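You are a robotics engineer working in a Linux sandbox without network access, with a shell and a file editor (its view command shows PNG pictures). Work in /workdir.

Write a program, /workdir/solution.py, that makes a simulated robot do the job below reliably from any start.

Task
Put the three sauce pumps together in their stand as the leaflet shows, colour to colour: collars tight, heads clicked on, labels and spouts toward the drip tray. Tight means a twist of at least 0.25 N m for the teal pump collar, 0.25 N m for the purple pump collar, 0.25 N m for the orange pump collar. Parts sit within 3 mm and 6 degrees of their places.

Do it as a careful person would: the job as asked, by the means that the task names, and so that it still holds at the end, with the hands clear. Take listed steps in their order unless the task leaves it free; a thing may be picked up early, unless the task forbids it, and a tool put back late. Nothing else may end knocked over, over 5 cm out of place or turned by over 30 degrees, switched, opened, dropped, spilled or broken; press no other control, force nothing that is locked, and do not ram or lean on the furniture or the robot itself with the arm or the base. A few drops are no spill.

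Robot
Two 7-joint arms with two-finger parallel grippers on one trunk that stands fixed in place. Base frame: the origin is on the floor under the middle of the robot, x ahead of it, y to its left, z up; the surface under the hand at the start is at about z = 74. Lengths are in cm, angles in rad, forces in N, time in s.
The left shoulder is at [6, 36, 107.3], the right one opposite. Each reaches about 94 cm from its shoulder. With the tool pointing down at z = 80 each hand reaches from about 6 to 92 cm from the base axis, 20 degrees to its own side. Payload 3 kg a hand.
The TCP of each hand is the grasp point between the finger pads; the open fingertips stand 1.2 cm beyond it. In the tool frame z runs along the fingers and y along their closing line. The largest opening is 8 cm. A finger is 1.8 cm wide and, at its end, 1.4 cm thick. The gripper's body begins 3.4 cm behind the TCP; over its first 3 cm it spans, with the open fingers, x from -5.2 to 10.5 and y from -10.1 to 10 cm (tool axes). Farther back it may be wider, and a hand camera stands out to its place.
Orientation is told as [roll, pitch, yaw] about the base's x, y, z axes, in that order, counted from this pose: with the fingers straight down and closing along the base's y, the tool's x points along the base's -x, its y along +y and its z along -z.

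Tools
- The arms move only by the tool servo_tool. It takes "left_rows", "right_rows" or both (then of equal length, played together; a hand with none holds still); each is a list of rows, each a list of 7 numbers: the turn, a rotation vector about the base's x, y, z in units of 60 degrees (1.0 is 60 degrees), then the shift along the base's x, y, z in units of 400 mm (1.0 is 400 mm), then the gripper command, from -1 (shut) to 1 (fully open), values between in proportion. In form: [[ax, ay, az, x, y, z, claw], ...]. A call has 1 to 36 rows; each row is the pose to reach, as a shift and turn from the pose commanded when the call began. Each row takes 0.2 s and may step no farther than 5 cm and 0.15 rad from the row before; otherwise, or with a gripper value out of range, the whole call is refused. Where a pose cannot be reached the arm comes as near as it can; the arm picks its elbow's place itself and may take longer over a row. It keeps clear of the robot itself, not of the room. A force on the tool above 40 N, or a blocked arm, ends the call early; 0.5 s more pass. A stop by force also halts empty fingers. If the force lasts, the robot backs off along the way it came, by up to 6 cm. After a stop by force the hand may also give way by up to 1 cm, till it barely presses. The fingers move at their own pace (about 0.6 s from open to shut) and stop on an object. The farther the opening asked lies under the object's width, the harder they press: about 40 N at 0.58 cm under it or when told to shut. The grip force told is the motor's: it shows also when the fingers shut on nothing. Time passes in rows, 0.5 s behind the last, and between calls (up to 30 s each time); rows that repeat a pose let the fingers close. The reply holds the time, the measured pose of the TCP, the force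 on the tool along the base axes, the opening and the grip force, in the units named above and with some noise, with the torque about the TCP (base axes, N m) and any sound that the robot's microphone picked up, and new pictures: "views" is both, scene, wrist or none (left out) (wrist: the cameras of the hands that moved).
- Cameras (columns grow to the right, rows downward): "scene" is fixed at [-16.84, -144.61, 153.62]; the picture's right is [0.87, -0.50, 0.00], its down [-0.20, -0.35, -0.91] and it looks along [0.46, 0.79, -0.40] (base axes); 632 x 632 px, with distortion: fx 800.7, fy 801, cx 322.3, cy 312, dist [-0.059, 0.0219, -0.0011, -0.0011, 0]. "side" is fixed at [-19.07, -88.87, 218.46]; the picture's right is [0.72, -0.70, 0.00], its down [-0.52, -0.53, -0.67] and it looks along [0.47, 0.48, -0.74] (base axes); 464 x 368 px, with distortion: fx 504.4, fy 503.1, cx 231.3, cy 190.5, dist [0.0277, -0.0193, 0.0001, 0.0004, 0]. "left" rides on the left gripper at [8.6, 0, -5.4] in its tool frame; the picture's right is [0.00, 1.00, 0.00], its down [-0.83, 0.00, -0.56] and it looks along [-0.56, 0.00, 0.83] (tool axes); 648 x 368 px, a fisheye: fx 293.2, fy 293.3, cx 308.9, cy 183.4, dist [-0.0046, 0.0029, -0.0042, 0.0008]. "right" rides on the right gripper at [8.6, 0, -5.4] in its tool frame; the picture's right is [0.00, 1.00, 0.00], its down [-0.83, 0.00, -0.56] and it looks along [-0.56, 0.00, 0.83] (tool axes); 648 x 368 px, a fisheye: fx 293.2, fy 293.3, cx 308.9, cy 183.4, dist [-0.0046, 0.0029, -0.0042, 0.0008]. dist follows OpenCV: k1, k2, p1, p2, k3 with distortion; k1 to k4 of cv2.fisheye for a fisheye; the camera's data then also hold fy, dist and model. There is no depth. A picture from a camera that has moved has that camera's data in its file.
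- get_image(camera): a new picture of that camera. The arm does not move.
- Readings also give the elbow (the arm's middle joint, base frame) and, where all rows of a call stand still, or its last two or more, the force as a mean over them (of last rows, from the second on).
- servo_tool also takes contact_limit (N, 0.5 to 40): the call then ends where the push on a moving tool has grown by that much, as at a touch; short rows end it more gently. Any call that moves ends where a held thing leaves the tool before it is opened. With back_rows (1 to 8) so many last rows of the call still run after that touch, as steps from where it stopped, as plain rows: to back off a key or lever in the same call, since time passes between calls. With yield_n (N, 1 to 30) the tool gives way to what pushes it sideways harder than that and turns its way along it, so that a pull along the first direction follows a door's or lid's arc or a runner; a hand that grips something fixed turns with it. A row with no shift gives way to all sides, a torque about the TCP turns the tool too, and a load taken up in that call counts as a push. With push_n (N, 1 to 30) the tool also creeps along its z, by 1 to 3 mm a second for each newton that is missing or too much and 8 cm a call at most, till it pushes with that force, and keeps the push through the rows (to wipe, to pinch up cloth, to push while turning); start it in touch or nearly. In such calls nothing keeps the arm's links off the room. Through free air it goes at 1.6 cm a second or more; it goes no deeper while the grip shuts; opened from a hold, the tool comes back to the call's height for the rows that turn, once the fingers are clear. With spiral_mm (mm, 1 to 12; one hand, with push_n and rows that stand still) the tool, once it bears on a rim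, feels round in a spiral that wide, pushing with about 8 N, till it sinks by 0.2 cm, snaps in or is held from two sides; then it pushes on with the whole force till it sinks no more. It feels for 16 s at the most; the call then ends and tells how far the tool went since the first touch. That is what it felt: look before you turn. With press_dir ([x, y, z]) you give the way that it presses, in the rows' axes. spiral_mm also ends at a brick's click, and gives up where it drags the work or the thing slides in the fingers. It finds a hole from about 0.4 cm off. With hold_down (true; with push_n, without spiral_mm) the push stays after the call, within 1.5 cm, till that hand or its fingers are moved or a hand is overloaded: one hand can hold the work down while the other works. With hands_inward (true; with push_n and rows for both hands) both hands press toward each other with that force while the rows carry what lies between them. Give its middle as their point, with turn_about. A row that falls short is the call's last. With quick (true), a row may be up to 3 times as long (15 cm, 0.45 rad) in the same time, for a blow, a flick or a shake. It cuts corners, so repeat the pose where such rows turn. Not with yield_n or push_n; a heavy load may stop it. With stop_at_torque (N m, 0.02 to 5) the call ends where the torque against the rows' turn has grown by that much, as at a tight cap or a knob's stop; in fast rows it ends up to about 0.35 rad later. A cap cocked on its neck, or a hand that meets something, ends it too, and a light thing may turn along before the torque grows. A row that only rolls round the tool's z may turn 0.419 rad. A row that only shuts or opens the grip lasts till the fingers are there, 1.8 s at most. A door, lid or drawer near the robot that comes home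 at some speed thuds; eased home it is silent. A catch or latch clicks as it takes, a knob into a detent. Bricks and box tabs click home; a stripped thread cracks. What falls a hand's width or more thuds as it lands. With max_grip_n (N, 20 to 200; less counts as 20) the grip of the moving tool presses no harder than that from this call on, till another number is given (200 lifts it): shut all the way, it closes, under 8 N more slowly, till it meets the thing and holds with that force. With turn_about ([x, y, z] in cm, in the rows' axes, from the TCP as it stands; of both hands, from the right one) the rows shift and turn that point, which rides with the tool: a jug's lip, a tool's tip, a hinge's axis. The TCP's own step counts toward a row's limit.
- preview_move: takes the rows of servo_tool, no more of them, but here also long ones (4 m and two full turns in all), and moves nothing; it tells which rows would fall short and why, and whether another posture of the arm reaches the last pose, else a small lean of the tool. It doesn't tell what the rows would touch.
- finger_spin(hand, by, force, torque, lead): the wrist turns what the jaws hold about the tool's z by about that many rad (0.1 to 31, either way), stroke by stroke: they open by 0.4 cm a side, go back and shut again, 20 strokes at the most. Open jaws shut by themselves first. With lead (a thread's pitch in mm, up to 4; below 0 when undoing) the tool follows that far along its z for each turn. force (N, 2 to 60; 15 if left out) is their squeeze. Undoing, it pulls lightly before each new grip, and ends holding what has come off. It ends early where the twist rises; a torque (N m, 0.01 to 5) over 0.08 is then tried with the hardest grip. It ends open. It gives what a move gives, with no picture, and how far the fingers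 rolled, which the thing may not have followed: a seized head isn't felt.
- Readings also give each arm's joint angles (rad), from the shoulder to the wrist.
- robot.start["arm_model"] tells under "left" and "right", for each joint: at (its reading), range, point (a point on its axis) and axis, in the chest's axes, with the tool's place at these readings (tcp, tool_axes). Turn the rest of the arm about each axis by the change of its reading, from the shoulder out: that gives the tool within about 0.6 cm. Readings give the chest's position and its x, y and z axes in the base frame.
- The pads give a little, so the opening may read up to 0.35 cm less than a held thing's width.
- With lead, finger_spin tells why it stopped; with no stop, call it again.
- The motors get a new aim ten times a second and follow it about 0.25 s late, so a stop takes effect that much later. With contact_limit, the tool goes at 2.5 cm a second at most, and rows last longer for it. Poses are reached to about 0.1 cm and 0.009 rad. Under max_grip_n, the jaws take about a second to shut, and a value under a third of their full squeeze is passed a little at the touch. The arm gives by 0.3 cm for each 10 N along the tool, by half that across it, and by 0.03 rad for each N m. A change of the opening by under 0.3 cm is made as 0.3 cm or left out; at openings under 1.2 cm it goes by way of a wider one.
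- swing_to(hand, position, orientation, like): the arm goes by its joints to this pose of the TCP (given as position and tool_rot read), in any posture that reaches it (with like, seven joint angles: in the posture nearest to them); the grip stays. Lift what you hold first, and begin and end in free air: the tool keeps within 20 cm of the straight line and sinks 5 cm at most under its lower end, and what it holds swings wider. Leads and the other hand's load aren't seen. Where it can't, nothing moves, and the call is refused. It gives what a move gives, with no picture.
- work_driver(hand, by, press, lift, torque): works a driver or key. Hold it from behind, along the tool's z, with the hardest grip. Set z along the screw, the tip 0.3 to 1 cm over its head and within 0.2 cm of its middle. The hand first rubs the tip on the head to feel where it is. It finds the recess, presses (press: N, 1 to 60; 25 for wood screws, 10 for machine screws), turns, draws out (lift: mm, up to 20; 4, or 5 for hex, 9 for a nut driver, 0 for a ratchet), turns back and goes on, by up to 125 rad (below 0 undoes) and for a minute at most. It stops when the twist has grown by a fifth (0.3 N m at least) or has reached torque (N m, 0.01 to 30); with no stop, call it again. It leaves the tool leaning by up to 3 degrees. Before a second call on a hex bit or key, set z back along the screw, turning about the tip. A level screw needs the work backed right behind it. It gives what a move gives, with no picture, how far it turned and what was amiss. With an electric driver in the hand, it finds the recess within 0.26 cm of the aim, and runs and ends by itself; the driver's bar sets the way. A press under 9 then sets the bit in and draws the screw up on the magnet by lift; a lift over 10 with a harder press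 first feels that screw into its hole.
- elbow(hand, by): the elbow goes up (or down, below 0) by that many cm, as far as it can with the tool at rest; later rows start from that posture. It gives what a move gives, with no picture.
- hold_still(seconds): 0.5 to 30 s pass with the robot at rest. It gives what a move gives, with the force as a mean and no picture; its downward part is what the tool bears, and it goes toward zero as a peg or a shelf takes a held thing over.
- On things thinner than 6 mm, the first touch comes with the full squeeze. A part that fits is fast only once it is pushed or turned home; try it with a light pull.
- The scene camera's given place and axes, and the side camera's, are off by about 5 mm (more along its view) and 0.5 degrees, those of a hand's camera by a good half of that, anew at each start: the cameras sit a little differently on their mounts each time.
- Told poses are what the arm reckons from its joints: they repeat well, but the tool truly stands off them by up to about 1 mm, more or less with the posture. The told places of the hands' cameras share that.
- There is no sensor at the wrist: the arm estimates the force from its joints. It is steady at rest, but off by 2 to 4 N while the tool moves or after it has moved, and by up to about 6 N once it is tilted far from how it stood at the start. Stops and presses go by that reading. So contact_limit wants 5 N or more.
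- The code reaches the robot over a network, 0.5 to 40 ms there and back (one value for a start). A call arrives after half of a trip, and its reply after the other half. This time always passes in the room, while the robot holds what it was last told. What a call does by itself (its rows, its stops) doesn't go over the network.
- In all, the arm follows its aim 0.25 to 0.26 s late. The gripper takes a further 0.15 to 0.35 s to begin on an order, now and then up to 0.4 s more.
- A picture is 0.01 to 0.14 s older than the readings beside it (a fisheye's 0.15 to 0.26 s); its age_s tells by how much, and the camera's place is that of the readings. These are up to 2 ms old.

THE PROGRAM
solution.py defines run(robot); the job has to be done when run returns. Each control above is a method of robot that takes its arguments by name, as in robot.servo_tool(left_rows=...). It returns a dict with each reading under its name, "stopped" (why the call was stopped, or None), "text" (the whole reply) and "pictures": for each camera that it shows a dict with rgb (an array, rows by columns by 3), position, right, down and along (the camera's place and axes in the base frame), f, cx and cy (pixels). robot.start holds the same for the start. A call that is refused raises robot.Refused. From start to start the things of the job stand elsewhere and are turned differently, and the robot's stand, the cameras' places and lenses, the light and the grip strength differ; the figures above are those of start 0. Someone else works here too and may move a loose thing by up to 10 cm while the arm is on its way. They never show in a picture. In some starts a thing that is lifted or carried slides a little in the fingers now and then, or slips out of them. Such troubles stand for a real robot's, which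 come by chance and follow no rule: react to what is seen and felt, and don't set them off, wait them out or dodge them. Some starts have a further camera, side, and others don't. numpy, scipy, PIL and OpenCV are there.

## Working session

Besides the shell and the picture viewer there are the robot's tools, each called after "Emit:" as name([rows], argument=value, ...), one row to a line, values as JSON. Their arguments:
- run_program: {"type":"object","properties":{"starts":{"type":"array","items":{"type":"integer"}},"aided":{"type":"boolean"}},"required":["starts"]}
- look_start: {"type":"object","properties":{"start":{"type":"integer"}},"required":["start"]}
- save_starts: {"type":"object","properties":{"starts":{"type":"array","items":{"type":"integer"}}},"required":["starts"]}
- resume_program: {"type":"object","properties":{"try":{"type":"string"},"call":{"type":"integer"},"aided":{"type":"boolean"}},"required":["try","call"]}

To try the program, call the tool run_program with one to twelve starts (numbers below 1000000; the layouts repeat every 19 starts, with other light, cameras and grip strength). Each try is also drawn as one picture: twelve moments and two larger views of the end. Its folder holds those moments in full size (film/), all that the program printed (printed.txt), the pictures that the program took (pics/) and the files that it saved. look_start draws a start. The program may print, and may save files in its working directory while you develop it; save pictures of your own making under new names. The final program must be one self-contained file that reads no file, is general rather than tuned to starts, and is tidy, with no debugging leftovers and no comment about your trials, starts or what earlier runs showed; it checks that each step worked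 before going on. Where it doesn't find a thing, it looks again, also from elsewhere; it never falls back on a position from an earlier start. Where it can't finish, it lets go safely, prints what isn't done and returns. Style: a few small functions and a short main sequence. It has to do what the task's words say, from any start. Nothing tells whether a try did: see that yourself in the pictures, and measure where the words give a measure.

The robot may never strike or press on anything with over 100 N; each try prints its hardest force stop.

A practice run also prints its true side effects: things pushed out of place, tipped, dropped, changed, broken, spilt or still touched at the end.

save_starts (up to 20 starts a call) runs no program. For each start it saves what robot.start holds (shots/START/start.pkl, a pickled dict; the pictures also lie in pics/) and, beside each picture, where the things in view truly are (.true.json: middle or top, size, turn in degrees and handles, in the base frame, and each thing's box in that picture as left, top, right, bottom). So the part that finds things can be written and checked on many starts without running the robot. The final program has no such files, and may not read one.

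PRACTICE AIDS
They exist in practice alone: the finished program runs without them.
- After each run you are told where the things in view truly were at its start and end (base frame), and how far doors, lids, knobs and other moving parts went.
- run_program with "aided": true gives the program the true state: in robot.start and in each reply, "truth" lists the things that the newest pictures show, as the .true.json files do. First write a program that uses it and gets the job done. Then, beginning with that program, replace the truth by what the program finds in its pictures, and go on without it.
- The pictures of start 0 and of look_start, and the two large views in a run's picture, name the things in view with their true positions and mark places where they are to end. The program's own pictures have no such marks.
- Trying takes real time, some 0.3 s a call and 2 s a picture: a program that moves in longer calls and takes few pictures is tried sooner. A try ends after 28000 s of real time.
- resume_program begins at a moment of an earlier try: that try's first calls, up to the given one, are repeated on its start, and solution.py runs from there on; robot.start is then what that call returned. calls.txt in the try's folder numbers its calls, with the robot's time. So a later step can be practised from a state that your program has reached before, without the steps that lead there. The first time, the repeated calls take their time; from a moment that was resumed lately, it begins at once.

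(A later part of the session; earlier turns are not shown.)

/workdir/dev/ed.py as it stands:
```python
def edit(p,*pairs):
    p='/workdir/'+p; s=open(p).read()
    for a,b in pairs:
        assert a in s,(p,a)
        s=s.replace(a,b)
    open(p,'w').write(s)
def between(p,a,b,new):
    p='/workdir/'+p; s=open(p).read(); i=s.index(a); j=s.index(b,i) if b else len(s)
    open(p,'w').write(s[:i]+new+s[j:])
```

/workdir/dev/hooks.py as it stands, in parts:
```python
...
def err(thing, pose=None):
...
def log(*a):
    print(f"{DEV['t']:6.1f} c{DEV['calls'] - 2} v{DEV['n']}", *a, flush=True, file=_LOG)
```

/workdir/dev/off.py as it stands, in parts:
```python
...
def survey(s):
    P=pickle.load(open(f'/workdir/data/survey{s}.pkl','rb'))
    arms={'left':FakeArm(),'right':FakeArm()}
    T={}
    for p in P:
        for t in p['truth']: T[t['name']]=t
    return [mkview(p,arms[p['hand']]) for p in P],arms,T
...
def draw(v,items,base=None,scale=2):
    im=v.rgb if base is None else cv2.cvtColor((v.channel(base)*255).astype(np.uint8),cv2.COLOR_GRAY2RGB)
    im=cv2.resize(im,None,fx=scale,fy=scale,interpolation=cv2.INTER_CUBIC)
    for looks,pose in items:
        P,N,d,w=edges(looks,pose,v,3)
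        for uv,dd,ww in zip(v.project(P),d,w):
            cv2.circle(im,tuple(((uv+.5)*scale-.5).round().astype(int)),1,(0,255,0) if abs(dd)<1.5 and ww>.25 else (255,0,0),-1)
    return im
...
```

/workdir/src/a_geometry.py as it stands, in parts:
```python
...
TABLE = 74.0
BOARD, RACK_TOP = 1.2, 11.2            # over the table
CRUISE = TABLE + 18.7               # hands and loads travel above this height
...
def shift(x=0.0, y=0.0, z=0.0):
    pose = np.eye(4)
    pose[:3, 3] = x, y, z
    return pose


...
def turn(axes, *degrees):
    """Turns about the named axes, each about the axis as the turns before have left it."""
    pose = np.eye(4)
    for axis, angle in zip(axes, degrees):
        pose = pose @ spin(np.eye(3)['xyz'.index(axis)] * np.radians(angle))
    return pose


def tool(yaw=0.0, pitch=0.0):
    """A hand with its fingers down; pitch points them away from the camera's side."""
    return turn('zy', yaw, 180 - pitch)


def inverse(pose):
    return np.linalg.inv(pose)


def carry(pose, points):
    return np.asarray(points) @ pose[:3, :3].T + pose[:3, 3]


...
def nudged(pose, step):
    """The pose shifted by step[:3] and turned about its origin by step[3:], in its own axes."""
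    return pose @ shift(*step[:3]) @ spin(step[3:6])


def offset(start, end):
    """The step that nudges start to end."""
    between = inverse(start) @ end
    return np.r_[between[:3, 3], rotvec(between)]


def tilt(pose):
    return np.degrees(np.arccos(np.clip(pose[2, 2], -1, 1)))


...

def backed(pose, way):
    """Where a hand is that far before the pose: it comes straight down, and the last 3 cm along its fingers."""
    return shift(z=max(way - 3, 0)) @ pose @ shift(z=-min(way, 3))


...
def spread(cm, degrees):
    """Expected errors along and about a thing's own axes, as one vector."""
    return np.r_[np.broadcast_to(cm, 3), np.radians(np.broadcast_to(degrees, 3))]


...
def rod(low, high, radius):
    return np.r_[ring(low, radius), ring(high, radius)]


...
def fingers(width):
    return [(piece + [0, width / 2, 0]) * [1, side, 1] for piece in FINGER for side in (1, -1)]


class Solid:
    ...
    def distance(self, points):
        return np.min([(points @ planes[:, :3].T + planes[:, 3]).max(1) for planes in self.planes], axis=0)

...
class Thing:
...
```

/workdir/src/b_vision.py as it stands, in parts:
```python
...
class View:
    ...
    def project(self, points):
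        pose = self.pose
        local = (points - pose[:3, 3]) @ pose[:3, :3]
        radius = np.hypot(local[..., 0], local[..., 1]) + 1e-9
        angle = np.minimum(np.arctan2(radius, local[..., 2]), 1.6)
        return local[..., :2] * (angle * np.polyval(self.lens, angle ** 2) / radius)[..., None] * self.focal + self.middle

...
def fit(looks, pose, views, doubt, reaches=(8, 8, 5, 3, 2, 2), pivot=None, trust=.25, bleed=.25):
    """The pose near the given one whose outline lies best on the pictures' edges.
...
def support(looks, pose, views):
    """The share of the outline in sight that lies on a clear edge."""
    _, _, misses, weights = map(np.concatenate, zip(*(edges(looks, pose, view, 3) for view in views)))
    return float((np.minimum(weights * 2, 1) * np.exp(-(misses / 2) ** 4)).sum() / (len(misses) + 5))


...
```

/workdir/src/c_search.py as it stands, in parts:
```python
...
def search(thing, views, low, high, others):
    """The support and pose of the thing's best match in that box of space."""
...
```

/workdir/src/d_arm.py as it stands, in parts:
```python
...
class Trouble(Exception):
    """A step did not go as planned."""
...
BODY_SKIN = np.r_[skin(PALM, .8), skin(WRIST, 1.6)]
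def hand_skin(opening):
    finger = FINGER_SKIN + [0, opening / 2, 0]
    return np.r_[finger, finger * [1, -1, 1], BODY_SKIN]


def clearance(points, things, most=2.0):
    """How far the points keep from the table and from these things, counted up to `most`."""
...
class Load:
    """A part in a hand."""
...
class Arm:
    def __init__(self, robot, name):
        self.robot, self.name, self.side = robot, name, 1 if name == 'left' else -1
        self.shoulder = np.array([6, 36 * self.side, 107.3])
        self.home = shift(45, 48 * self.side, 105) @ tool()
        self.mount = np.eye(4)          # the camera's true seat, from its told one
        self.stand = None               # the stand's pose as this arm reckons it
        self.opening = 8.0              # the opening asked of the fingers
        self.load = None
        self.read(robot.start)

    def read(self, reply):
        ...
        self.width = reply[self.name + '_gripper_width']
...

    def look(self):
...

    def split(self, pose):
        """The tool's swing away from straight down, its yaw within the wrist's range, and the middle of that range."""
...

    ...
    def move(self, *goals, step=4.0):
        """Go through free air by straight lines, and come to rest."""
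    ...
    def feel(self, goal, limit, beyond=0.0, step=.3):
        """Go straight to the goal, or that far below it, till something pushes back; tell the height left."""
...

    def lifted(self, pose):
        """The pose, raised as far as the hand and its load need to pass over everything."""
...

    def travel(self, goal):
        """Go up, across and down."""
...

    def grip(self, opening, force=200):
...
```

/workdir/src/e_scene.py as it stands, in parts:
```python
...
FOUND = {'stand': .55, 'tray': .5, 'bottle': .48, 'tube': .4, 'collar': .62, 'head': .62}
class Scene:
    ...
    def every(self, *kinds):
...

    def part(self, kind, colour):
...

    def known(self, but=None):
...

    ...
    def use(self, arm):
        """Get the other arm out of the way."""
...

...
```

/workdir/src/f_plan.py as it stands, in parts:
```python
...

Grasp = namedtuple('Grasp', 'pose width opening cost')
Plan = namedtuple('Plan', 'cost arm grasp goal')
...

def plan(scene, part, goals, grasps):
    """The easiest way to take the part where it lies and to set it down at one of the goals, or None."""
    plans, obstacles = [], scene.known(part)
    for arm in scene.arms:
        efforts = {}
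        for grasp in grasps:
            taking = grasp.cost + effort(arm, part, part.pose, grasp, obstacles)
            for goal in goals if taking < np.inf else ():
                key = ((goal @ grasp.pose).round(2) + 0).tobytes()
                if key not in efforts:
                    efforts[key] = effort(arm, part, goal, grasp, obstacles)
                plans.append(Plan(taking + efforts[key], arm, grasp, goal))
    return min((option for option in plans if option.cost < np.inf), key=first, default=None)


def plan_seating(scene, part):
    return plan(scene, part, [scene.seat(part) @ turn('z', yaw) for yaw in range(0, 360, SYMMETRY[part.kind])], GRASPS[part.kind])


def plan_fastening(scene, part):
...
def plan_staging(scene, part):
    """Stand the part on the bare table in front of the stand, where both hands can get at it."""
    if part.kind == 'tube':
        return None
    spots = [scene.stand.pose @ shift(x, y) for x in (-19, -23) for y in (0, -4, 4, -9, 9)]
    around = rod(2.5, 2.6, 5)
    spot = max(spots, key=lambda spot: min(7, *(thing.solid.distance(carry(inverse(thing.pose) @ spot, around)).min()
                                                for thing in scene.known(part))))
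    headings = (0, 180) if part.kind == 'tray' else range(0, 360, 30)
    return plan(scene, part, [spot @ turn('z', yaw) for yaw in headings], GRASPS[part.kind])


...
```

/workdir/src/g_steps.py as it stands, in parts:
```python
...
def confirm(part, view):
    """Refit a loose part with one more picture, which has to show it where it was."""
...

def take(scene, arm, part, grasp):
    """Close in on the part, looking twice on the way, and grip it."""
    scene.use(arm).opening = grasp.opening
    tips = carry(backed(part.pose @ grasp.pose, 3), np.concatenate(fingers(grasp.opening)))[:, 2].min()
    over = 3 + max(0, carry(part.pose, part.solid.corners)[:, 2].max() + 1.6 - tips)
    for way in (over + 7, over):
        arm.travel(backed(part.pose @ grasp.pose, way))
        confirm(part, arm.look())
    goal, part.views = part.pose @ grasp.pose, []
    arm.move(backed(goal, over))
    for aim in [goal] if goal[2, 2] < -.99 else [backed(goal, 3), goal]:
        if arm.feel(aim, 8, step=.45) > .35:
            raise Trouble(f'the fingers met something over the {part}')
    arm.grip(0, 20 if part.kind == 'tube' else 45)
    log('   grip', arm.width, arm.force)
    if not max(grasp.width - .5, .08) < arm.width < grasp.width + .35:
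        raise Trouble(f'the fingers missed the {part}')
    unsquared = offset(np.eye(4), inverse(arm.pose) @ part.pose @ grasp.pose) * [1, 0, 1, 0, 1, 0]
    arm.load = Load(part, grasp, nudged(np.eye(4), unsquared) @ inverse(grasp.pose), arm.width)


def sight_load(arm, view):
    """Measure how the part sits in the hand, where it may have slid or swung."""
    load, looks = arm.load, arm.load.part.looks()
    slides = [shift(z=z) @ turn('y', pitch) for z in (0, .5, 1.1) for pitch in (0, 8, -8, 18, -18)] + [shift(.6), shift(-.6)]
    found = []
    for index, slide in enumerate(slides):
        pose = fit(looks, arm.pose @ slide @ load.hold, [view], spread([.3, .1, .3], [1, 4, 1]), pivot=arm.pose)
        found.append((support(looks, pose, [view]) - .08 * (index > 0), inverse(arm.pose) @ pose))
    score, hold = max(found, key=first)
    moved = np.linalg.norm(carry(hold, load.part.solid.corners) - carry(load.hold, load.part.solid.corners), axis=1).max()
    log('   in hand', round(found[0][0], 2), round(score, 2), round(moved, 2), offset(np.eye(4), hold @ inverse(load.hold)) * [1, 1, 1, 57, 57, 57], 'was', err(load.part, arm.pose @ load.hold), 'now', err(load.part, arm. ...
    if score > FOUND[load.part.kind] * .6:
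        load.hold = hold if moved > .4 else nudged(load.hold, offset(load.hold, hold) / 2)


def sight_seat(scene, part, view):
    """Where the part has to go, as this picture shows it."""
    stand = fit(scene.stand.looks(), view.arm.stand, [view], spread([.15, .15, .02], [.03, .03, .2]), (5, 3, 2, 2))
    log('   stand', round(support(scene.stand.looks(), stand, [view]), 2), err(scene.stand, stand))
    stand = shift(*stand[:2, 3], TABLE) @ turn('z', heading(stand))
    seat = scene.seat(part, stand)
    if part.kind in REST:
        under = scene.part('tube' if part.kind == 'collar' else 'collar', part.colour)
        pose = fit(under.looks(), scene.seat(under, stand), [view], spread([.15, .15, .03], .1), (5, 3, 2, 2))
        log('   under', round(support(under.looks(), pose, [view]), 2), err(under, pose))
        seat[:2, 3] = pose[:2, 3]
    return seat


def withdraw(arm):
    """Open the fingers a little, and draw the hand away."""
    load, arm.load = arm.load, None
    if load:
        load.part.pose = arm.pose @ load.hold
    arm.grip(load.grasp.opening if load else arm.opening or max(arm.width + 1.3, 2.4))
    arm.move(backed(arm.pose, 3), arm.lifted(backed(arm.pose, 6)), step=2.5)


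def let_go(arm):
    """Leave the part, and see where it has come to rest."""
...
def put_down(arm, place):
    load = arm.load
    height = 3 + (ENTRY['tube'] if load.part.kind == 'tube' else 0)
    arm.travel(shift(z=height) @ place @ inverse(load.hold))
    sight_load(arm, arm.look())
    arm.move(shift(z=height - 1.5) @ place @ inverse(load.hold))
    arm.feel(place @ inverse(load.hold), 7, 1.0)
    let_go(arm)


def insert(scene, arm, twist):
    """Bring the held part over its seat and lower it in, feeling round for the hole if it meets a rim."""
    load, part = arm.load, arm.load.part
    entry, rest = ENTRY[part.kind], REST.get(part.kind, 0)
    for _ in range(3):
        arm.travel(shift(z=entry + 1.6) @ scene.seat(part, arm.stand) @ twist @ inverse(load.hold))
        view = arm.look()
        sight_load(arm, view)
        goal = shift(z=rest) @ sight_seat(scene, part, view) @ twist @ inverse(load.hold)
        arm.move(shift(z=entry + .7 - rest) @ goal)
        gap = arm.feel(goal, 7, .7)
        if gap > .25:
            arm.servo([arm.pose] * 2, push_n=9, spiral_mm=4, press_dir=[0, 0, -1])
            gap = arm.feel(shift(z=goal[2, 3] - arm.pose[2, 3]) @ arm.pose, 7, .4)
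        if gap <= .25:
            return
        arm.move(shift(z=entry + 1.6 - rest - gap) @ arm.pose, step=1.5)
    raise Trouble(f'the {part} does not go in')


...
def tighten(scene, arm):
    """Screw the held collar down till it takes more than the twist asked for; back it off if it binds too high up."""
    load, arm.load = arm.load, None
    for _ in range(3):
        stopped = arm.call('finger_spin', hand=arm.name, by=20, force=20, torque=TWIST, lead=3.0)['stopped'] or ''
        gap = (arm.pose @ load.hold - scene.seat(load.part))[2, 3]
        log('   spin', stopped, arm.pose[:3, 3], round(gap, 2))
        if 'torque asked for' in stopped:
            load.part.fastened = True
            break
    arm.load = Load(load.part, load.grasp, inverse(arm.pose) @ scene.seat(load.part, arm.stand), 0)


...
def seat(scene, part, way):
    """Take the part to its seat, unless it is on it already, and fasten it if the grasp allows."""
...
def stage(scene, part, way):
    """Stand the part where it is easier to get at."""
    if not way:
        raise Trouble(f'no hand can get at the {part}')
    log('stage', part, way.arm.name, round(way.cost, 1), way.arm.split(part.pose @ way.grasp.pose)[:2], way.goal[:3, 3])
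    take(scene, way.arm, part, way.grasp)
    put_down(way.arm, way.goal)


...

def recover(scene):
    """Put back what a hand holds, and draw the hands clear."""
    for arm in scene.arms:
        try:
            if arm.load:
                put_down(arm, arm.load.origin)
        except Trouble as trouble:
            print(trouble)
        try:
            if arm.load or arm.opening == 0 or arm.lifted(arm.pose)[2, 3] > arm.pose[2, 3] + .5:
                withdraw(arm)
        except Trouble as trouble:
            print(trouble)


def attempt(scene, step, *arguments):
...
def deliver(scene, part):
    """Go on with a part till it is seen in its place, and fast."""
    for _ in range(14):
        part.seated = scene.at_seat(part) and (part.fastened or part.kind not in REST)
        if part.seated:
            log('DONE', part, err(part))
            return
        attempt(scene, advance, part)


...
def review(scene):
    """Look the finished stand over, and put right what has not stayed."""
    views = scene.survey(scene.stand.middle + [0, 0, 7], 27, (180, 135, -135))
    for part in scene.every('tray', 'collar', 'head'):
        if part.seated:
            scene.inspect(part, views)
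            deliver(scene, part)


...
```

View /workdir/start0/pics/000_scene.png

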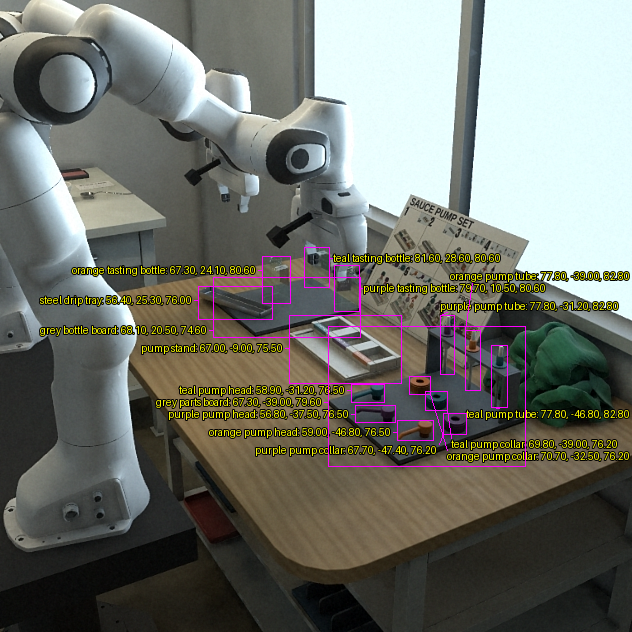

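```bash
cd /workdir && grep -vE "confirm|refit|   stand|calibrated" runs/016_start64/log.txt | sed -n 14,110p | cut -c1-260
```

```text
 121.5 c54 v28   near bottle 0.72 [71.74 10.23 79.03] yaw -102.4 tilt 63.0
 121.5 c54 v28 scan bottle 0.57 [68.36 45.83 76.55] yaw 92.5 tilt 90.0
 140.2 c62 v32   near bottle 0.79 [68.36 45.94 76.56] yaw 92.4 tilt 90.0
 140.2 c62 v32 scan tray 0.74 [52.74 31.58 75.88] yaw 66.3 tilt 5.6 ERR [-0.06  0.08 -0.12] yaw -0.7 truetilt 6
 161.7 c70 v36   near tray 0.77 [52.76 31.54 75.86] yaw 66.5 tilt 6.1 ERR [-0.04  0.04 -0.14] yaw -0.5 truetilt 6
 161.7 c70 v36 label orange 0.74
 161.7 c70 v36 label teal 0.81
 161.7 c70 v36 label purple 0.94
 161.7 c70 v36 seat tray left 3.2 (array([-0.  , -0.11,  0.  ]), np.float64(-23.479190556389753)) (array([-0.,  0.,  0.]), np.float64(-90.14601504082819))
 178.5 c76 v38    feel -0.05 [-0.6  1.1  0.5] 
 179.6 c77 v38    grip 0.24 [-0.5  1.5  0.6]
 184.5 c79 v39    in hand 0.68 0.68 0.58 [-0.   -0.07  0.46  0.92 -0.21  0.07] was [63.36 -3.87 79.1 ] yaw -0.2 tilt 0.3 ERR [0.16 0.03 0.6 ] yaw -0.2 truetilt 1 now [63.27 -3.88 78.6 ] yaw -0.3 tilt 1.1 ERR [0.07 0.02 0.1 ] yaw -0.3 truetilt 1
 188.7 c81 v39    feel 0.06 [0.8 0.8 0.3] stopped in row 11 (left hand): the force on the tool changed
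 192.3 c84 v40    let go 0.64 [-0.11  0.06 -0.02  0.21  0.64 -0.  ] [63.45 -3.94 75.84] yaw -0.1 tilt 0.7 ERR [-0.05  0.06  0.04] yaw -0.1 truetilt 0
 192.3 c84 v40 DONE tray [63.45 -3.94 75.84] yaw -0.1 tilt 0.7 ERR [-0.05  0.06  0.04] yaw -0.1 truetilt 0
 192.3 c84 v40 seat orange bottle left 3.3 (array([-0.35, -0.11,  0.  ]), np.float64(-73.81892448571892)) (array([-0.  , -0.35,  0.  ]), np.float64(-0.14601504082818906))
 210.3 c90 v42    feel -0.04 [-0.8 -0.7  1.3] 
 212.2 c91 v42    feel 0.0 [-0.2 -1.1  0.7] 
 213.8 c92 v42    grip 5.2 [-0.2 -1.3  0.6]
 219.8 c94 v43    in hand 0.82 0.82 0.09 [ 0.    0.    0.06 -0.13 -0.16 -0.51] was [ 70.12 -12.37  83.94] yaw -0.3 tilt 0.2 ERR [-0.08  0.03  0.04] yaw -1.3 truetilt 0 now [ 70.15 -12.37  83.88] yaw 0.2 tilt 0.2 ERR [-0.05  0.03 -0.02] yaw -0.8 truetilt 0
 223.0 c96 v43    feel 1.75 [-1.5  1.1  0.4] stopped in row 6 (left hand): the force on the tool changed 
 226.2 c97 v43       [left p=[ 70.1  -12.42  82.95] w=5.18 F=[0.  0.8 0.9]] ['the left tool went since the first touch: [-0.1, 0.05, -1.77]', 'stopped in row 2 (left hand): it sank and bears again, or is held from two sides; the commanded pose is now the measu
 227.2 c98 v43    feel -0.01 [-1.4  1.8  5.8] 
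 232.2 c102 v44    let go 0.79 [ 0.12  0.06  0.   -0.11 -0.61  0.61] [ 70.15 -12.34  80.39] yaw -0.1 tilt 1.0 ERR [-0.05  0.06 -0.01] yaw -0.1 truetilt 0
 232.2 c102 v44 DONE orange bottle [ 70.15 -12.34  80.39] yaw -0.1 tilt 1.0 ERR [-0.05  0.06 -0.01] yaw -0.1 truetilt 0
 232.2 c102 v44 stage purple bottle left 5.8 (array([-0.78, -0.03,  0.  ]), np.float64(92.36207621838611)) [48.01 -3.87 74.  ]
 243.3 c108 v46    feel 0.01 [ 0.1 -1.9  2.2] 
 245.2 c109 v46    feel -0.02 [-0.2 -1.5  0.1] 
 246.9 c110 v46    grip 5.18 [ 0.  -1.6  0.7]
 255.3 c113 v47    in hand 0.6 0.63 0.66 [ 0.27  0.05 -0.31 -0.61 -4.43  0.22] was [48.04 -3.84 82.38] yaw -60.2 tilt 0.2 ERR [ 0.04 -0.04 -0.02] yaw -0.2 truetilt 1 now [48.   -3.61 82.41] yaw -59.9 tilt 4.6 ERR [0.   0.19 0.01] yaw 0.1 truetilt 1
 258.7 c115 v47    feel 0.21 [ 0.5 -1.6  2.5] stopped in row 7 (left hand): the force on the tool changed 
 261.9 c118 v48    let go 0.83 [-0.16  0.04 -0.06 -0.02 -0.94  0.56] [47.98 -3.57 79.54] yaw -59.5 tilt 1.2 ERR [0.08 0.03 0.14] yaw 0.5 truetilt 0
 261.9 c118 v48 seat purple bottle right 1.8 (array([-0.02, -0.01,  0.  ]), np.float64(30.512067259440855)) (array([ 0., -0.,  0.]), np.float64(89.85398495917183))
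 278.3 c125 v50    feel -0.06 [ 0.4 -1.1  0.4] 
 279.9 c126 v50    grip 5.18 [ 0.5 -1.   0.4]
 284.5 c128 v51    in hand 0.51 0.51 0.47 [-0.12  0.02 -0.16 -0.1  -1.98 -0.14] was [69.95 -3.95 84.01] yaw 0.3 tilt 0.1 ERR [ 0.05  0.05 -0.19] yaw 0.3 truetilt 1 now [69.92 -3.75 84.17] yaw 0.4 tilt 2.0 ERR [ 0.02  0.25 -0.03] yaw 0.4 truetilt 1
 288.8 c130 v51    feel 0.02 [ 0.5  2.  -0.2] stopped in row 12 (right hand): the force on the tool change
 292.0 c133 v52    let go 0.55 [ 0.02 -0.05 -0.05  0.42 -0.56  1.3 ] [70.06 -3.91 80.37] yaw 1.5 tilt 1.0 ERR [-0.04  0.19 -0.03] yaw 1.5 truetilt 0
 292.0 c133 v52 DONE purple bottle [70.06 -3.91 80.37] yaw 1.5 tilt 1.0 ERR [-0.04  0.19 -0.03] yaw 1.5 truetilt 0
 292.0 c133 v52 stage teal bottle left 3.9 (array([ 0.5 , -0.31,  0.  ]), np.float64(-105.22225906823361)) [48.01 -3.87 74.  ]
 308.3 c140 v54    feel -0.01 [1.2 2.  0.8] 
 310.2 c141 v54    feel -0.04 [0.2 1.2 0.9] 
 311.9 c142 v54    grip 5.2 [0.3 1.4 0.9]
 317.6 c144 v55    in hand 0.67 0.67 0.21 [-0.03  0.02  0.12 -0.43 -0.43 -0.01] was [48.   -3.83 82.38] yaw -150.4 tilt 0.4 ERR [-0.    0.07 -0.02] yaw -1.4 truetilt 1 now [48.08 -3.9  82.29] yaw -150.1 tilt 0.6 ERR [ 0.08 -0.   -0.11] yaw -1.1 truetilt 1
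 321.1 c146 v55    feel -0.1 [ 1.3 -0.5  0.6] stopped in row 8 (left hand): the force on the tool changed 
 324.3 c149 v56    let go 0.87 [-0.08  0.04  0.02 -0.49  0.23  1.76] [48.14 -3.94 79.32] yaw -148.4 tilt 0.3 ERR [ 0.14 -0.04 -0.08] yaw 0.6 truetilt 0
 324.3 c149 v56 seat teal bottle left 2.8 (array([0.01, 0.  , 0.  ]), np.float64(-148.36001088356733)) (array([-0., -0.,  0.]), np.float64(-0.14601504082820327))
 336.5 c155 v58    feel 0.06 [0.9 0.8 1.6] 
 338.1 c156 v58    grip 5.17 [0.7 0.8 1.2]
 345.2 c158 v59    in hand 0.85 0.85 0.26 [-0.06  0.05  0.2  -0.5   0.35  0.09] was [70.14  4.55 83.93] yaw -0.5 tilt 0.2 ERR [-0.06 -0.05  0.03] yaw -0.5 truetilt 1 now [70.19  4.62 83.73] yaw -0.6 tilt 0.8 ERR [-0.01  0.02 -0.17] yaw -0.6 truetilt 1
 349.8 c160 v59    feel -0.12 [-0.1  0.7  0.2] stopped in row 12 (left hand): the force on the tool changed
 353.0 c163 v60    let go 0.78 [ 0.03  0.03  0.07 -0.09 -0.25 -0.28] [70.05  4.63 80.35] yaw -0.2 tilt 0.3 ERR [-0.05  0.03 -0.05] yaw -0.2 truetilt 0
 353.0 c163 v60 DONE teal bottle [70.05  4.63 80.35] yaw -0.2 tilt 0.3 ERR [-0.05  0.03 -0.05] yaw -0.2 truetilt 0
 353.0 c163 v60 seat orange tube right 3.5 (array([ 0.08, -0.09,  0.  ]), np.float64(43.78405213501741)) (array([ 0.09, -0.15,  0.  ]), np.float64(29.85398495917181))
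 370.5 c170 v62    feel -0.03 [ 0.8 -0.2 -0.2] 
 372.4 c171 v62    grip 1.27 [ 0.8 -0.1 -0.1]
 376.4 c173 v63    in hand 0.59 0.59 0.44 [-0.    0.06  0.15 -0.05 -2.05  0.01] was [ 70.09 -12.44  93.77] yaw -14.3 tilt 0.3 ERR [-0.21 -0.14  0.07] yaw 0.0 truetilt 6 now [ 70.2  -12.3   93.63] yaw -14.3 tilt 2.3 ERR [-0.1  -0.   -0.07] yaw 0.0 truetilt 6
 385.2 c175 v63    feel -0.01 [ 1.1 -1.   0.7] stopped in row 35 (right hand): the force on the tool change
 387.9 c178 v64    let go 0.5 [-0.06 -0.07 -0.02 -0.07 -0.14  0.09] [ 70.   -12.47  83.37] yaw -14.7 tilt 0.1 ERR [ 0.1   0.13 -0.03] yaw 0.0 truetilt 0
 387.9 c178 v64 DONE orange tube [ 70.   -12.47  83.37] yaw -14.7 tilt 0.1 ERR [ 0.1   0.13 -0.03] yaw 0.0 truetilt 0
 387.9 c178 v64 seat purple tube right 3.9 (array([-0.,  0.,  0.]), np.float64(21.28079973251569)) (array([ 0., -0.,  0.]), np.float64(44.8539849591718))
 399.3 c184 v66    feel -0.05 [ 1.2 -1.1  0.6] 
 401.2 c185 v66    grip 1.26 [ 1.2 -1.4  0.7]
 405.3 c187 v67    in hand 0.6 0.6 0.21 [-0.04  0.05  0.04 -0.05 -0.86  0.01] was [70.08 -3.93 93.79] yaw -89.6 tilt 0.1 ERR [ 0.08  0.07 -0.01] yaw 0.0 truetilt 0 now [70.11 -3.82 93.75] yaw -89.6 tilt 0.8 ERR [ 0.11  0.18 -0.05] yaw 0.0 truetilt 0
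 414.0 c189 v67    feel -0.02 [ 0.7 -0.7  0.2] stopped in row 34 (right hand): the force on the tool change
 416.6 c192 v68    let go 0.69 [-0.05 -0.01 -0.03 -0.04 -0.19 -0.01] [70.05 -3.99 83.35] yaw -89.5 tilt 0.3 ERR [ 0.05  0.11 -0.05] yaw 0.0 truetilt 0
 416.6 c192 v68 DONE purple tube [70.05 -3.99 83.35] yaw -89.5 tilt 0.3 ERR [ 0.05  0.11 -0.05] yaw 0.0 truetilt 0
 416.6 c192 v68 seat teal tube right 4.1 (array([ 0.03, -0.17,  0.  ]), np.float64(9.115568860536364)) (array([ 0.12, -0.12,  0.  ]), np.float64(44.8539849591718))
 427.7 c198 v70    feel -0.04 [-1.  -1.6  0.7] 
 429.6 c199 v70    feel 0.01 [ 0.1 -1.1  0.7] 
 431.9 c200 v70    grip 1.28 [ 0.  -1.2  0.5]
 437.5 c202 v71    in hand 0.61 0.61 0.31 [-0.06  0.02  0.02  0.01 -1.34 -0.01] was [70.04  4.57 93.85] yaw 45.0 tilt 0.2 ERR [0.04 0.07 0.05] yaw 0.0 truetilt 0 now [70.14  4.7  93.84] yaw 45.0 tilt 1.2 ERR [0.14 0.2  0.04] yaw 0.0 truetilt 0
 446.2 c204 v71    feel -0.01 [ 0.7 -1.3  0.7] stopped in row 34 (right hand): the force on the tool change
 449.1 c207 v72    let go 0.7 [-0.01  0.04 -0.02 -0.03  0.12  0.07] [70.06  4.61 83.36] yaw 45.6 tilt 0.1 ERR [-0.04  0.11 -0.04] yaw 0.0 truetilt 0
 449.1 c207 v72 DONE teal tube [70.06  4.61 83.36] yaw 45.6 tilt 0.1 ERR [-0.04  0.11 -0.04] yaw 0.0 truetilt 0
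 449.1 c207 v72 seat orange collar right 2.3 (array([-0., -0.,  0.]), np.float64(28.329178232479734)) (array([ 0., -0.,  0.]), np.float64(44.8539849591718))
 460.6 c213 v74    feel -0.02 [ 0.4 -1.6  0.5] 
 462.4 c214 v74    grip 3.88 [-0.1 -1.8  0.1]
 465.9 c216 v75    in hand 0.55 0.55 0.99 [-0.63  0.03  0.46 -0.18 11.53  0.01] was [ 70.05 -12.43  92.41] yaw -60.1 tilt 0.2 ERR [-0.05 -0.03 -0.09] yaw 0.0 truetilt 0 now [ 70.28 -12.16  91.99] yaw -60.1 tilt 11.7 ERR [ 0.18  0.24 -0.51] yaw 0.0 truetilt 0
 465.9 c216 v75    under 0.45 [ 70.03 -12.52  83.4 ] yaw 0.3 tilt 0.0 ERR [ 0.13  0.08 -0.  ] yaw 0.0 truetilt 0
 471.9 c218 v75    feel 0.39 [ 1.1 -2.3 -0.2] stopped in row 20 (right hand): the force on the tool change
 475.1 c219 v75       [right p=[ 69.71 -12.93  87.65] w=3.88 F=[ 1.9 -0.9  0.5]] ['the right tool went since the first touch: [0.03, 0.01, -0.53]', 'stopped in row 2 (right hand): it sank and bears again, or is held from two sides; the commanded pose is now th
 475.8 c220 v75    feel -0.17 [ 1.  -1.4  4. ] 
 478.9 c223 v76    let go 0.7 [-0.07  0.13  0.02 -0.19 -0.08 -0.25] [ 70.26 -12.27  85.96] yaw -59.8 tilt 0.3 ERR [ 0.16  0.23 -0.14] yaw 0.0 truetilt 0
 478.9 c223 v76 seat orange collar right 1.9 (array([0.01, 0.  , 0.  ]), np.float64(45.214524402118)) (array([0.01, 0.  , 0.  ]), np.float64(45.214524402118))
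 485.3 c229 v78    feel 0.02 [-0.1 -2.1 -0.4] 
 486.7 c230 v78    grip 3.88 [-0.6 -2.2 -0.6]
 566.2 c232 v78       [right p=[ 70.05 -12.51  86.77] w=5.92 F=[ 0.8 -2.9 -1.7]] ['fingers rolled: 16.249', 'strokes: 8', 'stopped: the twist at the wrist rose to the torque asked for']
 566.2 c232 v78    spin the twist at the wrist rose to the torque asked for [ 70.05 -12.51  86.77] -0.04
 569.0 c235 v79    let go 0.74 [ 0.04  0.03 -0.03  0.06 -0.04 -0.57] [ 70.11 -12.41  85.37] yaw -0.3 tilt 0.1 ERR [ 0.01  0.09 -0.03] yaw 0.0 truetilt 0
 569.0 c235 v79 DONE orange collar [ 70.11 -12.41  85.37] yaw -0.3 tilt 0.1 ERR [ 0.01  0.09 -0.03] yaw 0.0 truetilt 0
 569.0 c235 v79 seat purple collar right 3.9 (array([-0., -0.,  0.]), np.float64(-6.248641405593695)) (array([ 0., -0.,  0.]), np.float64(44.8539849591718))
 576.1 c239 v81 TROUBLE the purple collar is not where it was
 597.3 c251 v86 scan purple collar 0.68 [ 76.1  -36.71  76.2 ] yaw -167.1 tilt 0.0 ERR [-0.    0.09  0.  ] yaw 0.0 truetilt 0
 612.2 c259 v90   near purple collar 0.67 [ 76.1  -36.75  76.2 ] yaw -2.6 tilt 0.0 ERR [0.   0.05 0.  ] yaw 0.0 truetilt 0
 612.2 c259 v90 TROUBLE no hand can get at the purple collar
 612.2 c259 v90 TROUBLE no hand can get at the purple collar
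```

```bash
cd /workdir && cp -r src src_016 && cat > /tmp/e1.py <<'EOF'
exec(open('dev/ed.py').read())
edit('src/a_geometry.py',('''def backed(pose, way):
    """Where a hand is that far before the pose: it comes straight down, and the last 3 cm along its fingers."""
    return shift(z=max(way - 3, 0)) @ pose @ shift(z=-min(way, 3))''',
'''def backed(pose, way, lead=3.0):
    """Where a hand is that far before the pose: it comes straight down, and for the lead along its fingers."""
    return shift(z=max(way - lead, 0)) @ pose @ shift(z=-min(way, lead))'''))

between('src/f_plan.py',"Grasp = namedtuple","def plan(scene",'''Grasp = namedtuple('Grasp', 'pose width opening cost lead', defaults=[3.0])
Plan = namedtuple('Plan', 'cost arm grasp goal')


def pinch(tip, yaw, pitch, aside=0.0):
    """The tool over a thing's axis, or that far to the camera's side of it, with the fingertips at that height."""
    height = tip + 1.2 * np.cos(np.radians(pitch)) + .9 * np.sin(np.radians(abs(pitch)))
    return turn('z', yaw) @ shift(-aside, 0, height) @ tool(0, pitch)


def leaning(pitch):
    """The cost and lead of a grasp with that pitch; the steep ones reach in under the rack."""
    return (3.5, 7.0) if pitch < -47 else (abs(pitch) / 25, 3.0)


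FASTENING = {   # square on, as turning and pressing want it
    'collar': [Grasp(pinch(1.2, yaw, 0), 3.9, 5.2, 0) for yaw in range(0, 360, 15)],
    'head': [Grasp(pinch(1.2, yaw, 0), 2.55, 4.0, 0) for yaw in (0, 180)]}
BY_THE_SPOUT = [    # for a head that lies on its side
    Grasp(shift(-2.6, 0, 1.95) @ turn('x', side * 82) @ tool(yaw, pitch) @ shift(z=-.7 + .9 * np.sin(np.radians(-abs(pitch)))),
          .76, 1.9, 4 + abs(pitch) / 20) for side in (1, -1) for yaw in (0, 180) for pitch in (0, 9, -9)]
GRASPS = {
    'tray': [Grasp(turn('z', wall) @ shift(-2.3, y) @ pinch(.68, yaw, 0), .3, 2.4, abs(y))
             for wall in (0, 180) for y in (0, 2, -2, 4, -4) for yaw in (90, -90)],
    'bottle': [Grasp(shift(z=7.9) @ tool(yaw, pitch), 5.2, 6.6, abs(pitch) / 40 + (yaw != 0) * .3)
               for yaw in range(0, 360, 90) for pitch in (0, 10, -10, 20, -20, 30, -30, 45, -45, 55, -55, 65, -65)],
    'tube': [Grasp(pinch(.45, yaw, pitch), 1.3, 3.0, abs(pitch) / 30)
             for yaw in range(0, 360, 15) for pitch in (0, 10, 20, 30, 45, -45, 60)],
    'collar': FASTENING['collar'] + [
        Grasp(pinch(.8, yaw, pitch, aside), 3.9, 5.2, .6 + aside + leaning(pitch)[0], leaning(pitch)[1])
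        for yaw in range(0, 360, 15)
        for pitch, aside in (*itertools.product((12, 20, 28), (0, .4)), (45, 0), (-15, 0), (-30, 0), (-45, 0), (-48, 0), (-54, 0))],
    'head': [Grasp(pinch(1.2 if pitch == 0 else 1, back + side * yaw, pitch, aside * (1 if back else -1)), 2.55, 4.0,
                   yaw / 60 + 3 * aside + leaning(pitch)[0], leaning(pitch)[1])
             for back in (0, 180) for yaw, aside in ((0, 0), (15, 0), (30, 0), (45, .25), (62, .75)) for side in (1, -1)
             for pitch in (0, 12, 22, -15, -30, -48, -55)]}


def effort(arm, part, place, grasp, obstacles):
    """How awkward it is for the hand to get at the part in that place, and away; infinite where it can't."""
    pose = place @ grasp.pose
    spare = min(arm.spare(pose), arm.spare(shift(z=max(CRUISE + 6 - pose[2, 3], 6)) @ pose))
    if spare < 0:
        return np.inf
    hand = hand_skin(grasp.opening)
    points = np.concatenate([carry(backed(pose, way, grasp.lead), hand) for way in np.arange(0, grasp.lead + 6.1, 1.5)])
    if clearance(points, [Thing(part.kind, pose=place)], .05) < 0 and part.kind != 'tray':
        return np.inf
    if pose[2, 2] > -.99 and (grasp.lead == 3 or place is not part.pose):
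        points = np.concatenate([points] + [carry(shift(z=z) @ pose, hand) for z in (2.5, 5, 9)])
    floor = min(TABLE + BOARD, carry(place, part.solid.corners)[:, 2].min())
    room = clearance(points, [thing for thing in obstacles if np.hypot(*(thing.middle - pose[:3, 3])[:2]) < 45])
    room = min(room, carry(pose, BODY_SKIN)[:, 2].min() - floor)
    if room < .1 or points[:, 2].min() < floor:
        return np.inf
    swing, yaw, middle = arm.split(pose)
    return .6 / room + 4 / (spare + 1) + ((yaw - middle - 25 * arm.side) / 130) ** 2 + 2 * swing @ swing


''')
edit('src/f_plan.py',('''def plan_seating(scene, part):
    return plan(''','''def plan_seating(scene, part):
    if part.kind == 'head' and tilt(part.pose) > 60:
        return plan(scene, part, [scene.seat(part) @ turn('z', yaw) for yaw in range(-120, 121, 15)], BY_THE_SPOUT)
    return plan('''),
('''    spots = [scene.stand.pose @ shift(x, y) for x in (-19, -23) for y in (0, -4, 4, -9, 9)]
    around = rod(2.5, 2.6, 5)
    spot = max(spots, key=lambda spot: min(7, *(thing.solid.distance(carry(inverse(thing.pose) @ spot, around)).min()
                                                for thing in scene.known(part))))
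''','''    spots = [scene.stand.pose @ shift(x, y) for x in (-19, -24) for y in (0, -4, 4, -9, 9)]
    spot = max(spots, key=lambda spot: min(11, *(thing.solid.distance(carry(inverse(thing.pose) @ spot, [[0, 0, 1]]))[0]
                                                 for thing in scene.known(part))))
'''))

between('src/g_steps.py','def take(','def sight_seat','''def take(scene, arm, part, grasp):
    """Close in on the part, looking twice on the way, and grip it."""
    scene.use(arm).opening, lead = grasp.opening, grasp.lead
    tips = carry(backed(part.pose @ grasp.pose, lead, lead), np.concatenate(fingers(grasp.opening)))[:, 2].min()
    over = lead + max(0, carry(part.pose, part.solid.corners)[:, 2].max() + 1.6 - tips)
    for way in (over + 7, over):
        arm.travel(backed(part.pose @ grasp.pose, way, lead))
        confirm(part, arm.look())
    goal, part.views, arm.lead = part.pose @ grasp.pose, [], lead
    arm.move(backed(goal, over, lead))
    for aim in [goal] if goal[2, 2] < -.99 else [backed(goal, lead, lead), goal]:
        if arm.feel(aim, 8, step=.45) > .35:
            raise Trouble(f'the fingers met something over the {part}')
    arm.grip(0, 20 if part.kind == 'tube' else 45)
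    log('   grip', arm.width, arm.force)
    if not max(grasp.width - .5, .08) < arm.width < grasp.width + .35:
        raise Trouble(f'the fingers missed the {part}')
    unsquared = offset(np.eye(4), inverse(arm.pose) @ part.pose @ grasp.pose) * [1, 0, 1, 0, 1, 0]
    arm.load = Load(part, grasp, nudged(np.eye(4), unsquared) @ inverse(grasp.pose), arm.width)
    if lead > 3:
        arm.move(backed(arm.pose, lead, lead), step=1.5)


def sight_load(arm, view):
    """Measure how the part sits in the hand, where it may have slid or swung."""
    load, kind, looks = arm.load, arm.load.part.kind, arm.load.part.looks()
    doubt = spread([.06, .04, .3], [.5, .5 if kind == 'tube' else 4, 6 if kind == 'head' else .5])
    slides = [shift(z=z) @ turn('y', pitch) for z in (0, .5, 1.1) for pitch in ((0,) if kind == 'tube' else (0, 8, -8))]
    slides += [turn('z', yaw) for yaw in (9, -9) if kind == 'head']
    found = []
    for index, slide in enumerate(slides):
        pose = fit(looks, arm.pose @ slide @ load.hold, [view], doubt, (10, 8, 5, 4, 3), arm.pose, bleed=2)
        found.append((support(looks, pose, [view]) - .12 * (index > 0), inverse(arm.pose) @ pose))
    score, hold = max(found, key=first)
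    moved = np.linalg.norm(carry(hold, load.part.solid.corners) - carry(load.hold, load.part.solid.corners), axis=1).max()
    log('   in hand', round(found[0][0], 2), round(score, 2), round(moved, 2), offset(np.eye(4), hold @ inverse(load.hold)) * [1, 1, 1, 57, 57, 57], 'was', err(load.part, arm.pose @ load.hold), 'now', err(load.part, arm.pose @ hold))
    if score > FOUND[kind] * .6:
        load.hold = hold if moved > .4 else nudged(load.hold, offset(load.hold, hold) / 2)


''')
edit('src/g_steps.py',
("    arm.move(backed(arm.pose, 3), arm.lifted(backed(arm.pose, 6)), step=2.5)",
 "    arm.move(backed(arm.pose, arm.lead, arm.lead), arm.lifted(backed(arm.pose, arm.lead + 3, arm.lead)), step=2.5)"),
('''    arm.feel(place @ inverse(load.hold), 7, 1.0)
    let_go(arm)''','''    if arm.feel(place @ inverse(load.hold), 7, 1.0) > .9:
        arm.move(shift(z=2) @ arm.pose)
        raise Trouble(f'something is in the way under the {load.part}')
    let_go(arm)'''),
('''    for _ in range(3):
        arm.travel(shift(z=entry + 1.6)''','''    for swing in (0, 0, 9, -18, 27, -36) if part.kind == 'tube' else (0, 0, 0):
        load.hold = turn('y', swing) @ load.hold        # a tube's swing in the fingers doesn't show, and is tried out
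        arm.travel(shift(z=entry + 1.6)'''),
('''takes more than the twist asked for; back it off if it binds too high up."""''','''takes more than the twist asked for."""'''),
('''        recover(scene)


def deliver''','''        recover(scene)
        return False
    return True


def deliver'''),
('''    for _ in range(14):
        part.seated''','''    troubles = 0
    for _ in range(20):
        part.seated'''),
('''        if part.seated:
            log('DONE', part, err(part))
            return
        attempt(scene, advance, part)''','''        if part.seated or troubles > 5:
            log('DONE' if part.seated else 'GIVEN UP', part, part.pose is not None and err(part))
            return
        troubles += not attempt(scene, advance, part)'''),
('''    if not way:
        raise Trouble(f'no hand''','''    if not way:
        part.views = []
        raise Trouble(f'no hand'''),
("scene.every('tray', 'collar', 'head'):\n        if part.seated:","scene.every('tray', 'head'):\n        if part.seated:"))
edit('src/d_arm.py',("        self.load = None\n        self.read","        self.lead = 3.0                 # how far it has to back off along its fingers before it goes up\n        self.load = None\n        self.read"))
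EOF
python /tmp/e1.py && export OMP_NUM_THREADS=1 OPENBLAS_NUM_THREADS=1 && python dev/plantest.py '[3,6,7,0]'; grep -h "scan.*head\|near.*head" runs/014_start44/log.txt runs/01*_start25/log.txt 2>/dev/null | cut -c1-200
```

```text
3 early | coo stage r3.9(90/26>60/12) | early | het stage r6.8(-30/22>62/22) | boo l6.5(90/45>0/45) 46s
6 early | coo stage r6.9(-76/25>75/15) | early | het NOSTAGE | boo l7.8(90/35>-0/55) | het NOSTAGE | het FAIL 45s
7 bop stage l5.5(90/45>-60/45) | bot stage l4.4(-90/17>-60/45) 48s
0 bop stage l2.2(-17/10>-60/10) 49s
```

```bash
cd /workdir && export OMP_NUM_THREADS=1 OPENBLAS_NUM_THREADS=1 && ls data | head -50; cat dev/t9.py; cat > dev/t12.py <<'EOF'
exec(open('/workdir/dev/off.py').read())
V,arms,T=survey(25)
for k,t in T.items(): print(k,t['centre'],t['yaw'],t['tilt'],t.get('size'))
V=[v for v in V if v.arm is arms['right']]
th=Thing('head','teal'); c=np.array(T['teal pump head']['centre'])
s,p=search(th,V,[c[0]-10,c[1]-10,TABLE],[c[0]+10,c[1]+10,TABLE+6],[])
print(s,p)
ims=[]
for v in V:
    uv=v.project(c[None])[0]
    if 80<uv[0]<570 and 60<uv[1]<310:
        im=draw(v,[(th.looks(),p)],scale=3); x,y=(uv*3).astype(int); ims.append(im[y-180:y+180,x-230:x+230])
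from PIL import Image
ims=ims[:6]; 
while len(ims)<6: ims.append(ims[0]*0)
Image.fromarray(np.vstack([np.hstack(ims[:3]),np.hstack(ims[3:6])])).save('/tmp/a.png')
EOF
python dev/t12.py
```

```text
survey0.pkl
survey1.pkl
survey10.pkl
survey11.pkl
survey12.pkl
survey13.pkl
survey14.pkl
survey15.pkl
survey16.pkl
survey17.pkl
survey18.pkl
survey2.pkl
survey3.pkl
survey4.pkl
survey5.pkl
survey6.pkl
survey7.pkl
survey8.pkl
survey9.pkl
truth0.pkl
truth1.pkl
truth10.pkl
truth11.pkl
truth12.pkl
truth13.pkl
truth14.pkl
truth15.pkl
truth16.pkl
truth17.pkl
truth18.pkl
truth2.pkl
truth3.pkl
truth4.pkl
truth5.pkl
truth6.pkl
truth7.pkl
truth8.pkl
truth9.pkl
exec(open('/workdir/dev/off.py').read())
# usage: t9.py kinds sets [verbose]; bottles/tray on old and new surveys
kinds=sys.argv[1].split(',')
if len(sys.argv)>3: exec(sys.argv[3])
def data(s):
    if isinstance(s,int):
        V,arms,T=survey(s); S,_=true_pose(T,'stand'); st=Thing('stand',pose=S)
        calibrate(st,arms['left'],V[8:12]); return V[12:17],T
    V,arms=loadv('runs/'+s,range(3,21),use_mount=True); T={}
    for v in V: T.update(v.T)
    return V[-5:],T
NEW=['014_start41','014_start44','015_start38','015_start43','015_start56']
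for s in eval(sys.argv[2]):
    vs,T=data(s); S,_=true_pose(T,'stand'); o=S[:3,3]; t=time.time(); out=[]
    others=[Thing('stand',pose=S),Thing('leaflet',pose=S)]
    for kind in kinds:
        lo,hi=o+[-28,6,0],o+[24,58,13.5 if kind=='bottle' else 4.5]
        for c in (COLOURS if kind!='tray' else [None]):
            th=Thing(kind,None); sc,p=search(th,vs,lo,hi,others)
            th.pose=p; others.append(th)
            if kind=='bottle':
                c=min(COLOURS,key=lambda c:np.linalg.norm(carry(p,MID[kind])-T[NAMES[kind].format(c)]['centre']))
            tp,tl=true_pose(T,kind,c)
            d=carry(p,MID[kind])-carry(tp,MID[kind]); per={'bottle':90,'tray':180,'head':360}.get(kind)
            dy=((heading(p)-heading(tp)+per/2)%per-per/2) if per and tl<20 else 0
            bad=np.linalg.norm(d)>.4 or abs(tilt(p)-tl)>5 or abs(dy)>5
            out.append(f"{kind[0]}{(c or ' ')[0]} {sc:.2f}"+(f" {d} y{dy:.1f} t{tilt(p):.0f}/{tl}" if bad or tl>20 else '')+(' !!!' if bad else ''))
    print(s,' | '.join(out),round(time.time()-t,1),flush=True)Traceback (most recent call last):
  File "/workdir/dev/t12.py", line 2, in <module>
    V,arms,T=survey(25)
             ~~~~~~^^^^
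  File "<string>", line 11, in survey
FileNotFoundError: [Errno 2] No such file or directory: '/workdir/data/survey25.pkl'
```

View /tmp/a.png

```text
The path /tmp/a.png does not exist. Please provide a valid path.
```

```bash
cd /workdir && export OMP_NUM_THREADS=1 OPENBLAS_NUM_THREADS=1 && sed -i 's/survey(25)/survey(6)/' dev/t12.py && python dev/t12.py
```

```text
teal tasting bottle [77.0, 17.2, 80.6] 137.0 0 [5.2, 5.2, 10.8]
teal pump tube [77.8, -41.8, 82.8] 90.0 0 [2.8, 2.8, 12.8]
purple tasting bottle [66.3, 24.7, 80.6] 59.0 0 [5.2, 5.2, 10.8]
purple pump tube [77.8, -26.2, 82.8] 90.0 0 [2.8, 2.8, 12.8]
orange tasting bottle [79.2, 45.5, 76.6] 8.0 90 [5.2, 5.2, 10.8]
orange pump tube [77.8, -34.0, 82.8] 90.0 0 [2.8, 2.8, 12.8]
steel drip tray [55.2, 32.5, 76.0] -97.0 0 [22.0, 4.7, 1.6]
teal pump collar [66.6, -33.5, 76.2] -31.0 0 [4.0, 3.9, 2.0]
teal pump head [62.7, -18.8, 74.9] -167.0 92 [2.6, 7.3, 2.6]
purple pump collar [69.8, -41.8, 76.2] 90.0 0 [4.0, 3.9, 2.0]
purple pump head [58.9, -34.0, 76.5] -90.0 0 [2.6, 7.3, 2.6]
orange pump collar [72.4, -21.4, 76.0] -46.0 39 [4.0, 3.9, 2.0]
orange pump head [61.4, -42.1, 76.5] -90.0 0 [2.6, 7.3, 2.6]
grey parts board [67.3, -34.0, 79.6] -90.0 0 [24.0, 29.0, 11.2]
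pump stand [67.0, -4.0, 75.5] -90.0 0 [25.0, 13.8, 3.0]Traceback (most recent call last):
  File "/workdir/dev/t12.py", line 3, in <module>
    for k,t in T.items(): print(k,t['centre'],t['yaw'],t['tilt'],t.get('size'))
                                              ~^^^^^^^
KeyError: 'yaw'
```

View /tmp/a.png

```text
The path /tmp/a.png does not exist. Please provide a valid path.
```

```bash
cd /workdir && export OMP_NUM_THREADS=1 OPENBLAS_NUM_THREADS=1 && sed -i '/^for k,t in T.items/d' dev/t12.py && python dev/t12.py
```

```text
0.4539278392566866 [[ -0.97   0.23  -0.01  60.6 ]
 [ -0.06  -0.22   0.97 -20.3 ]
 [  0.22   0.95   0.23  75.17]
 [  0.     0.     0.     1.  ]]
```

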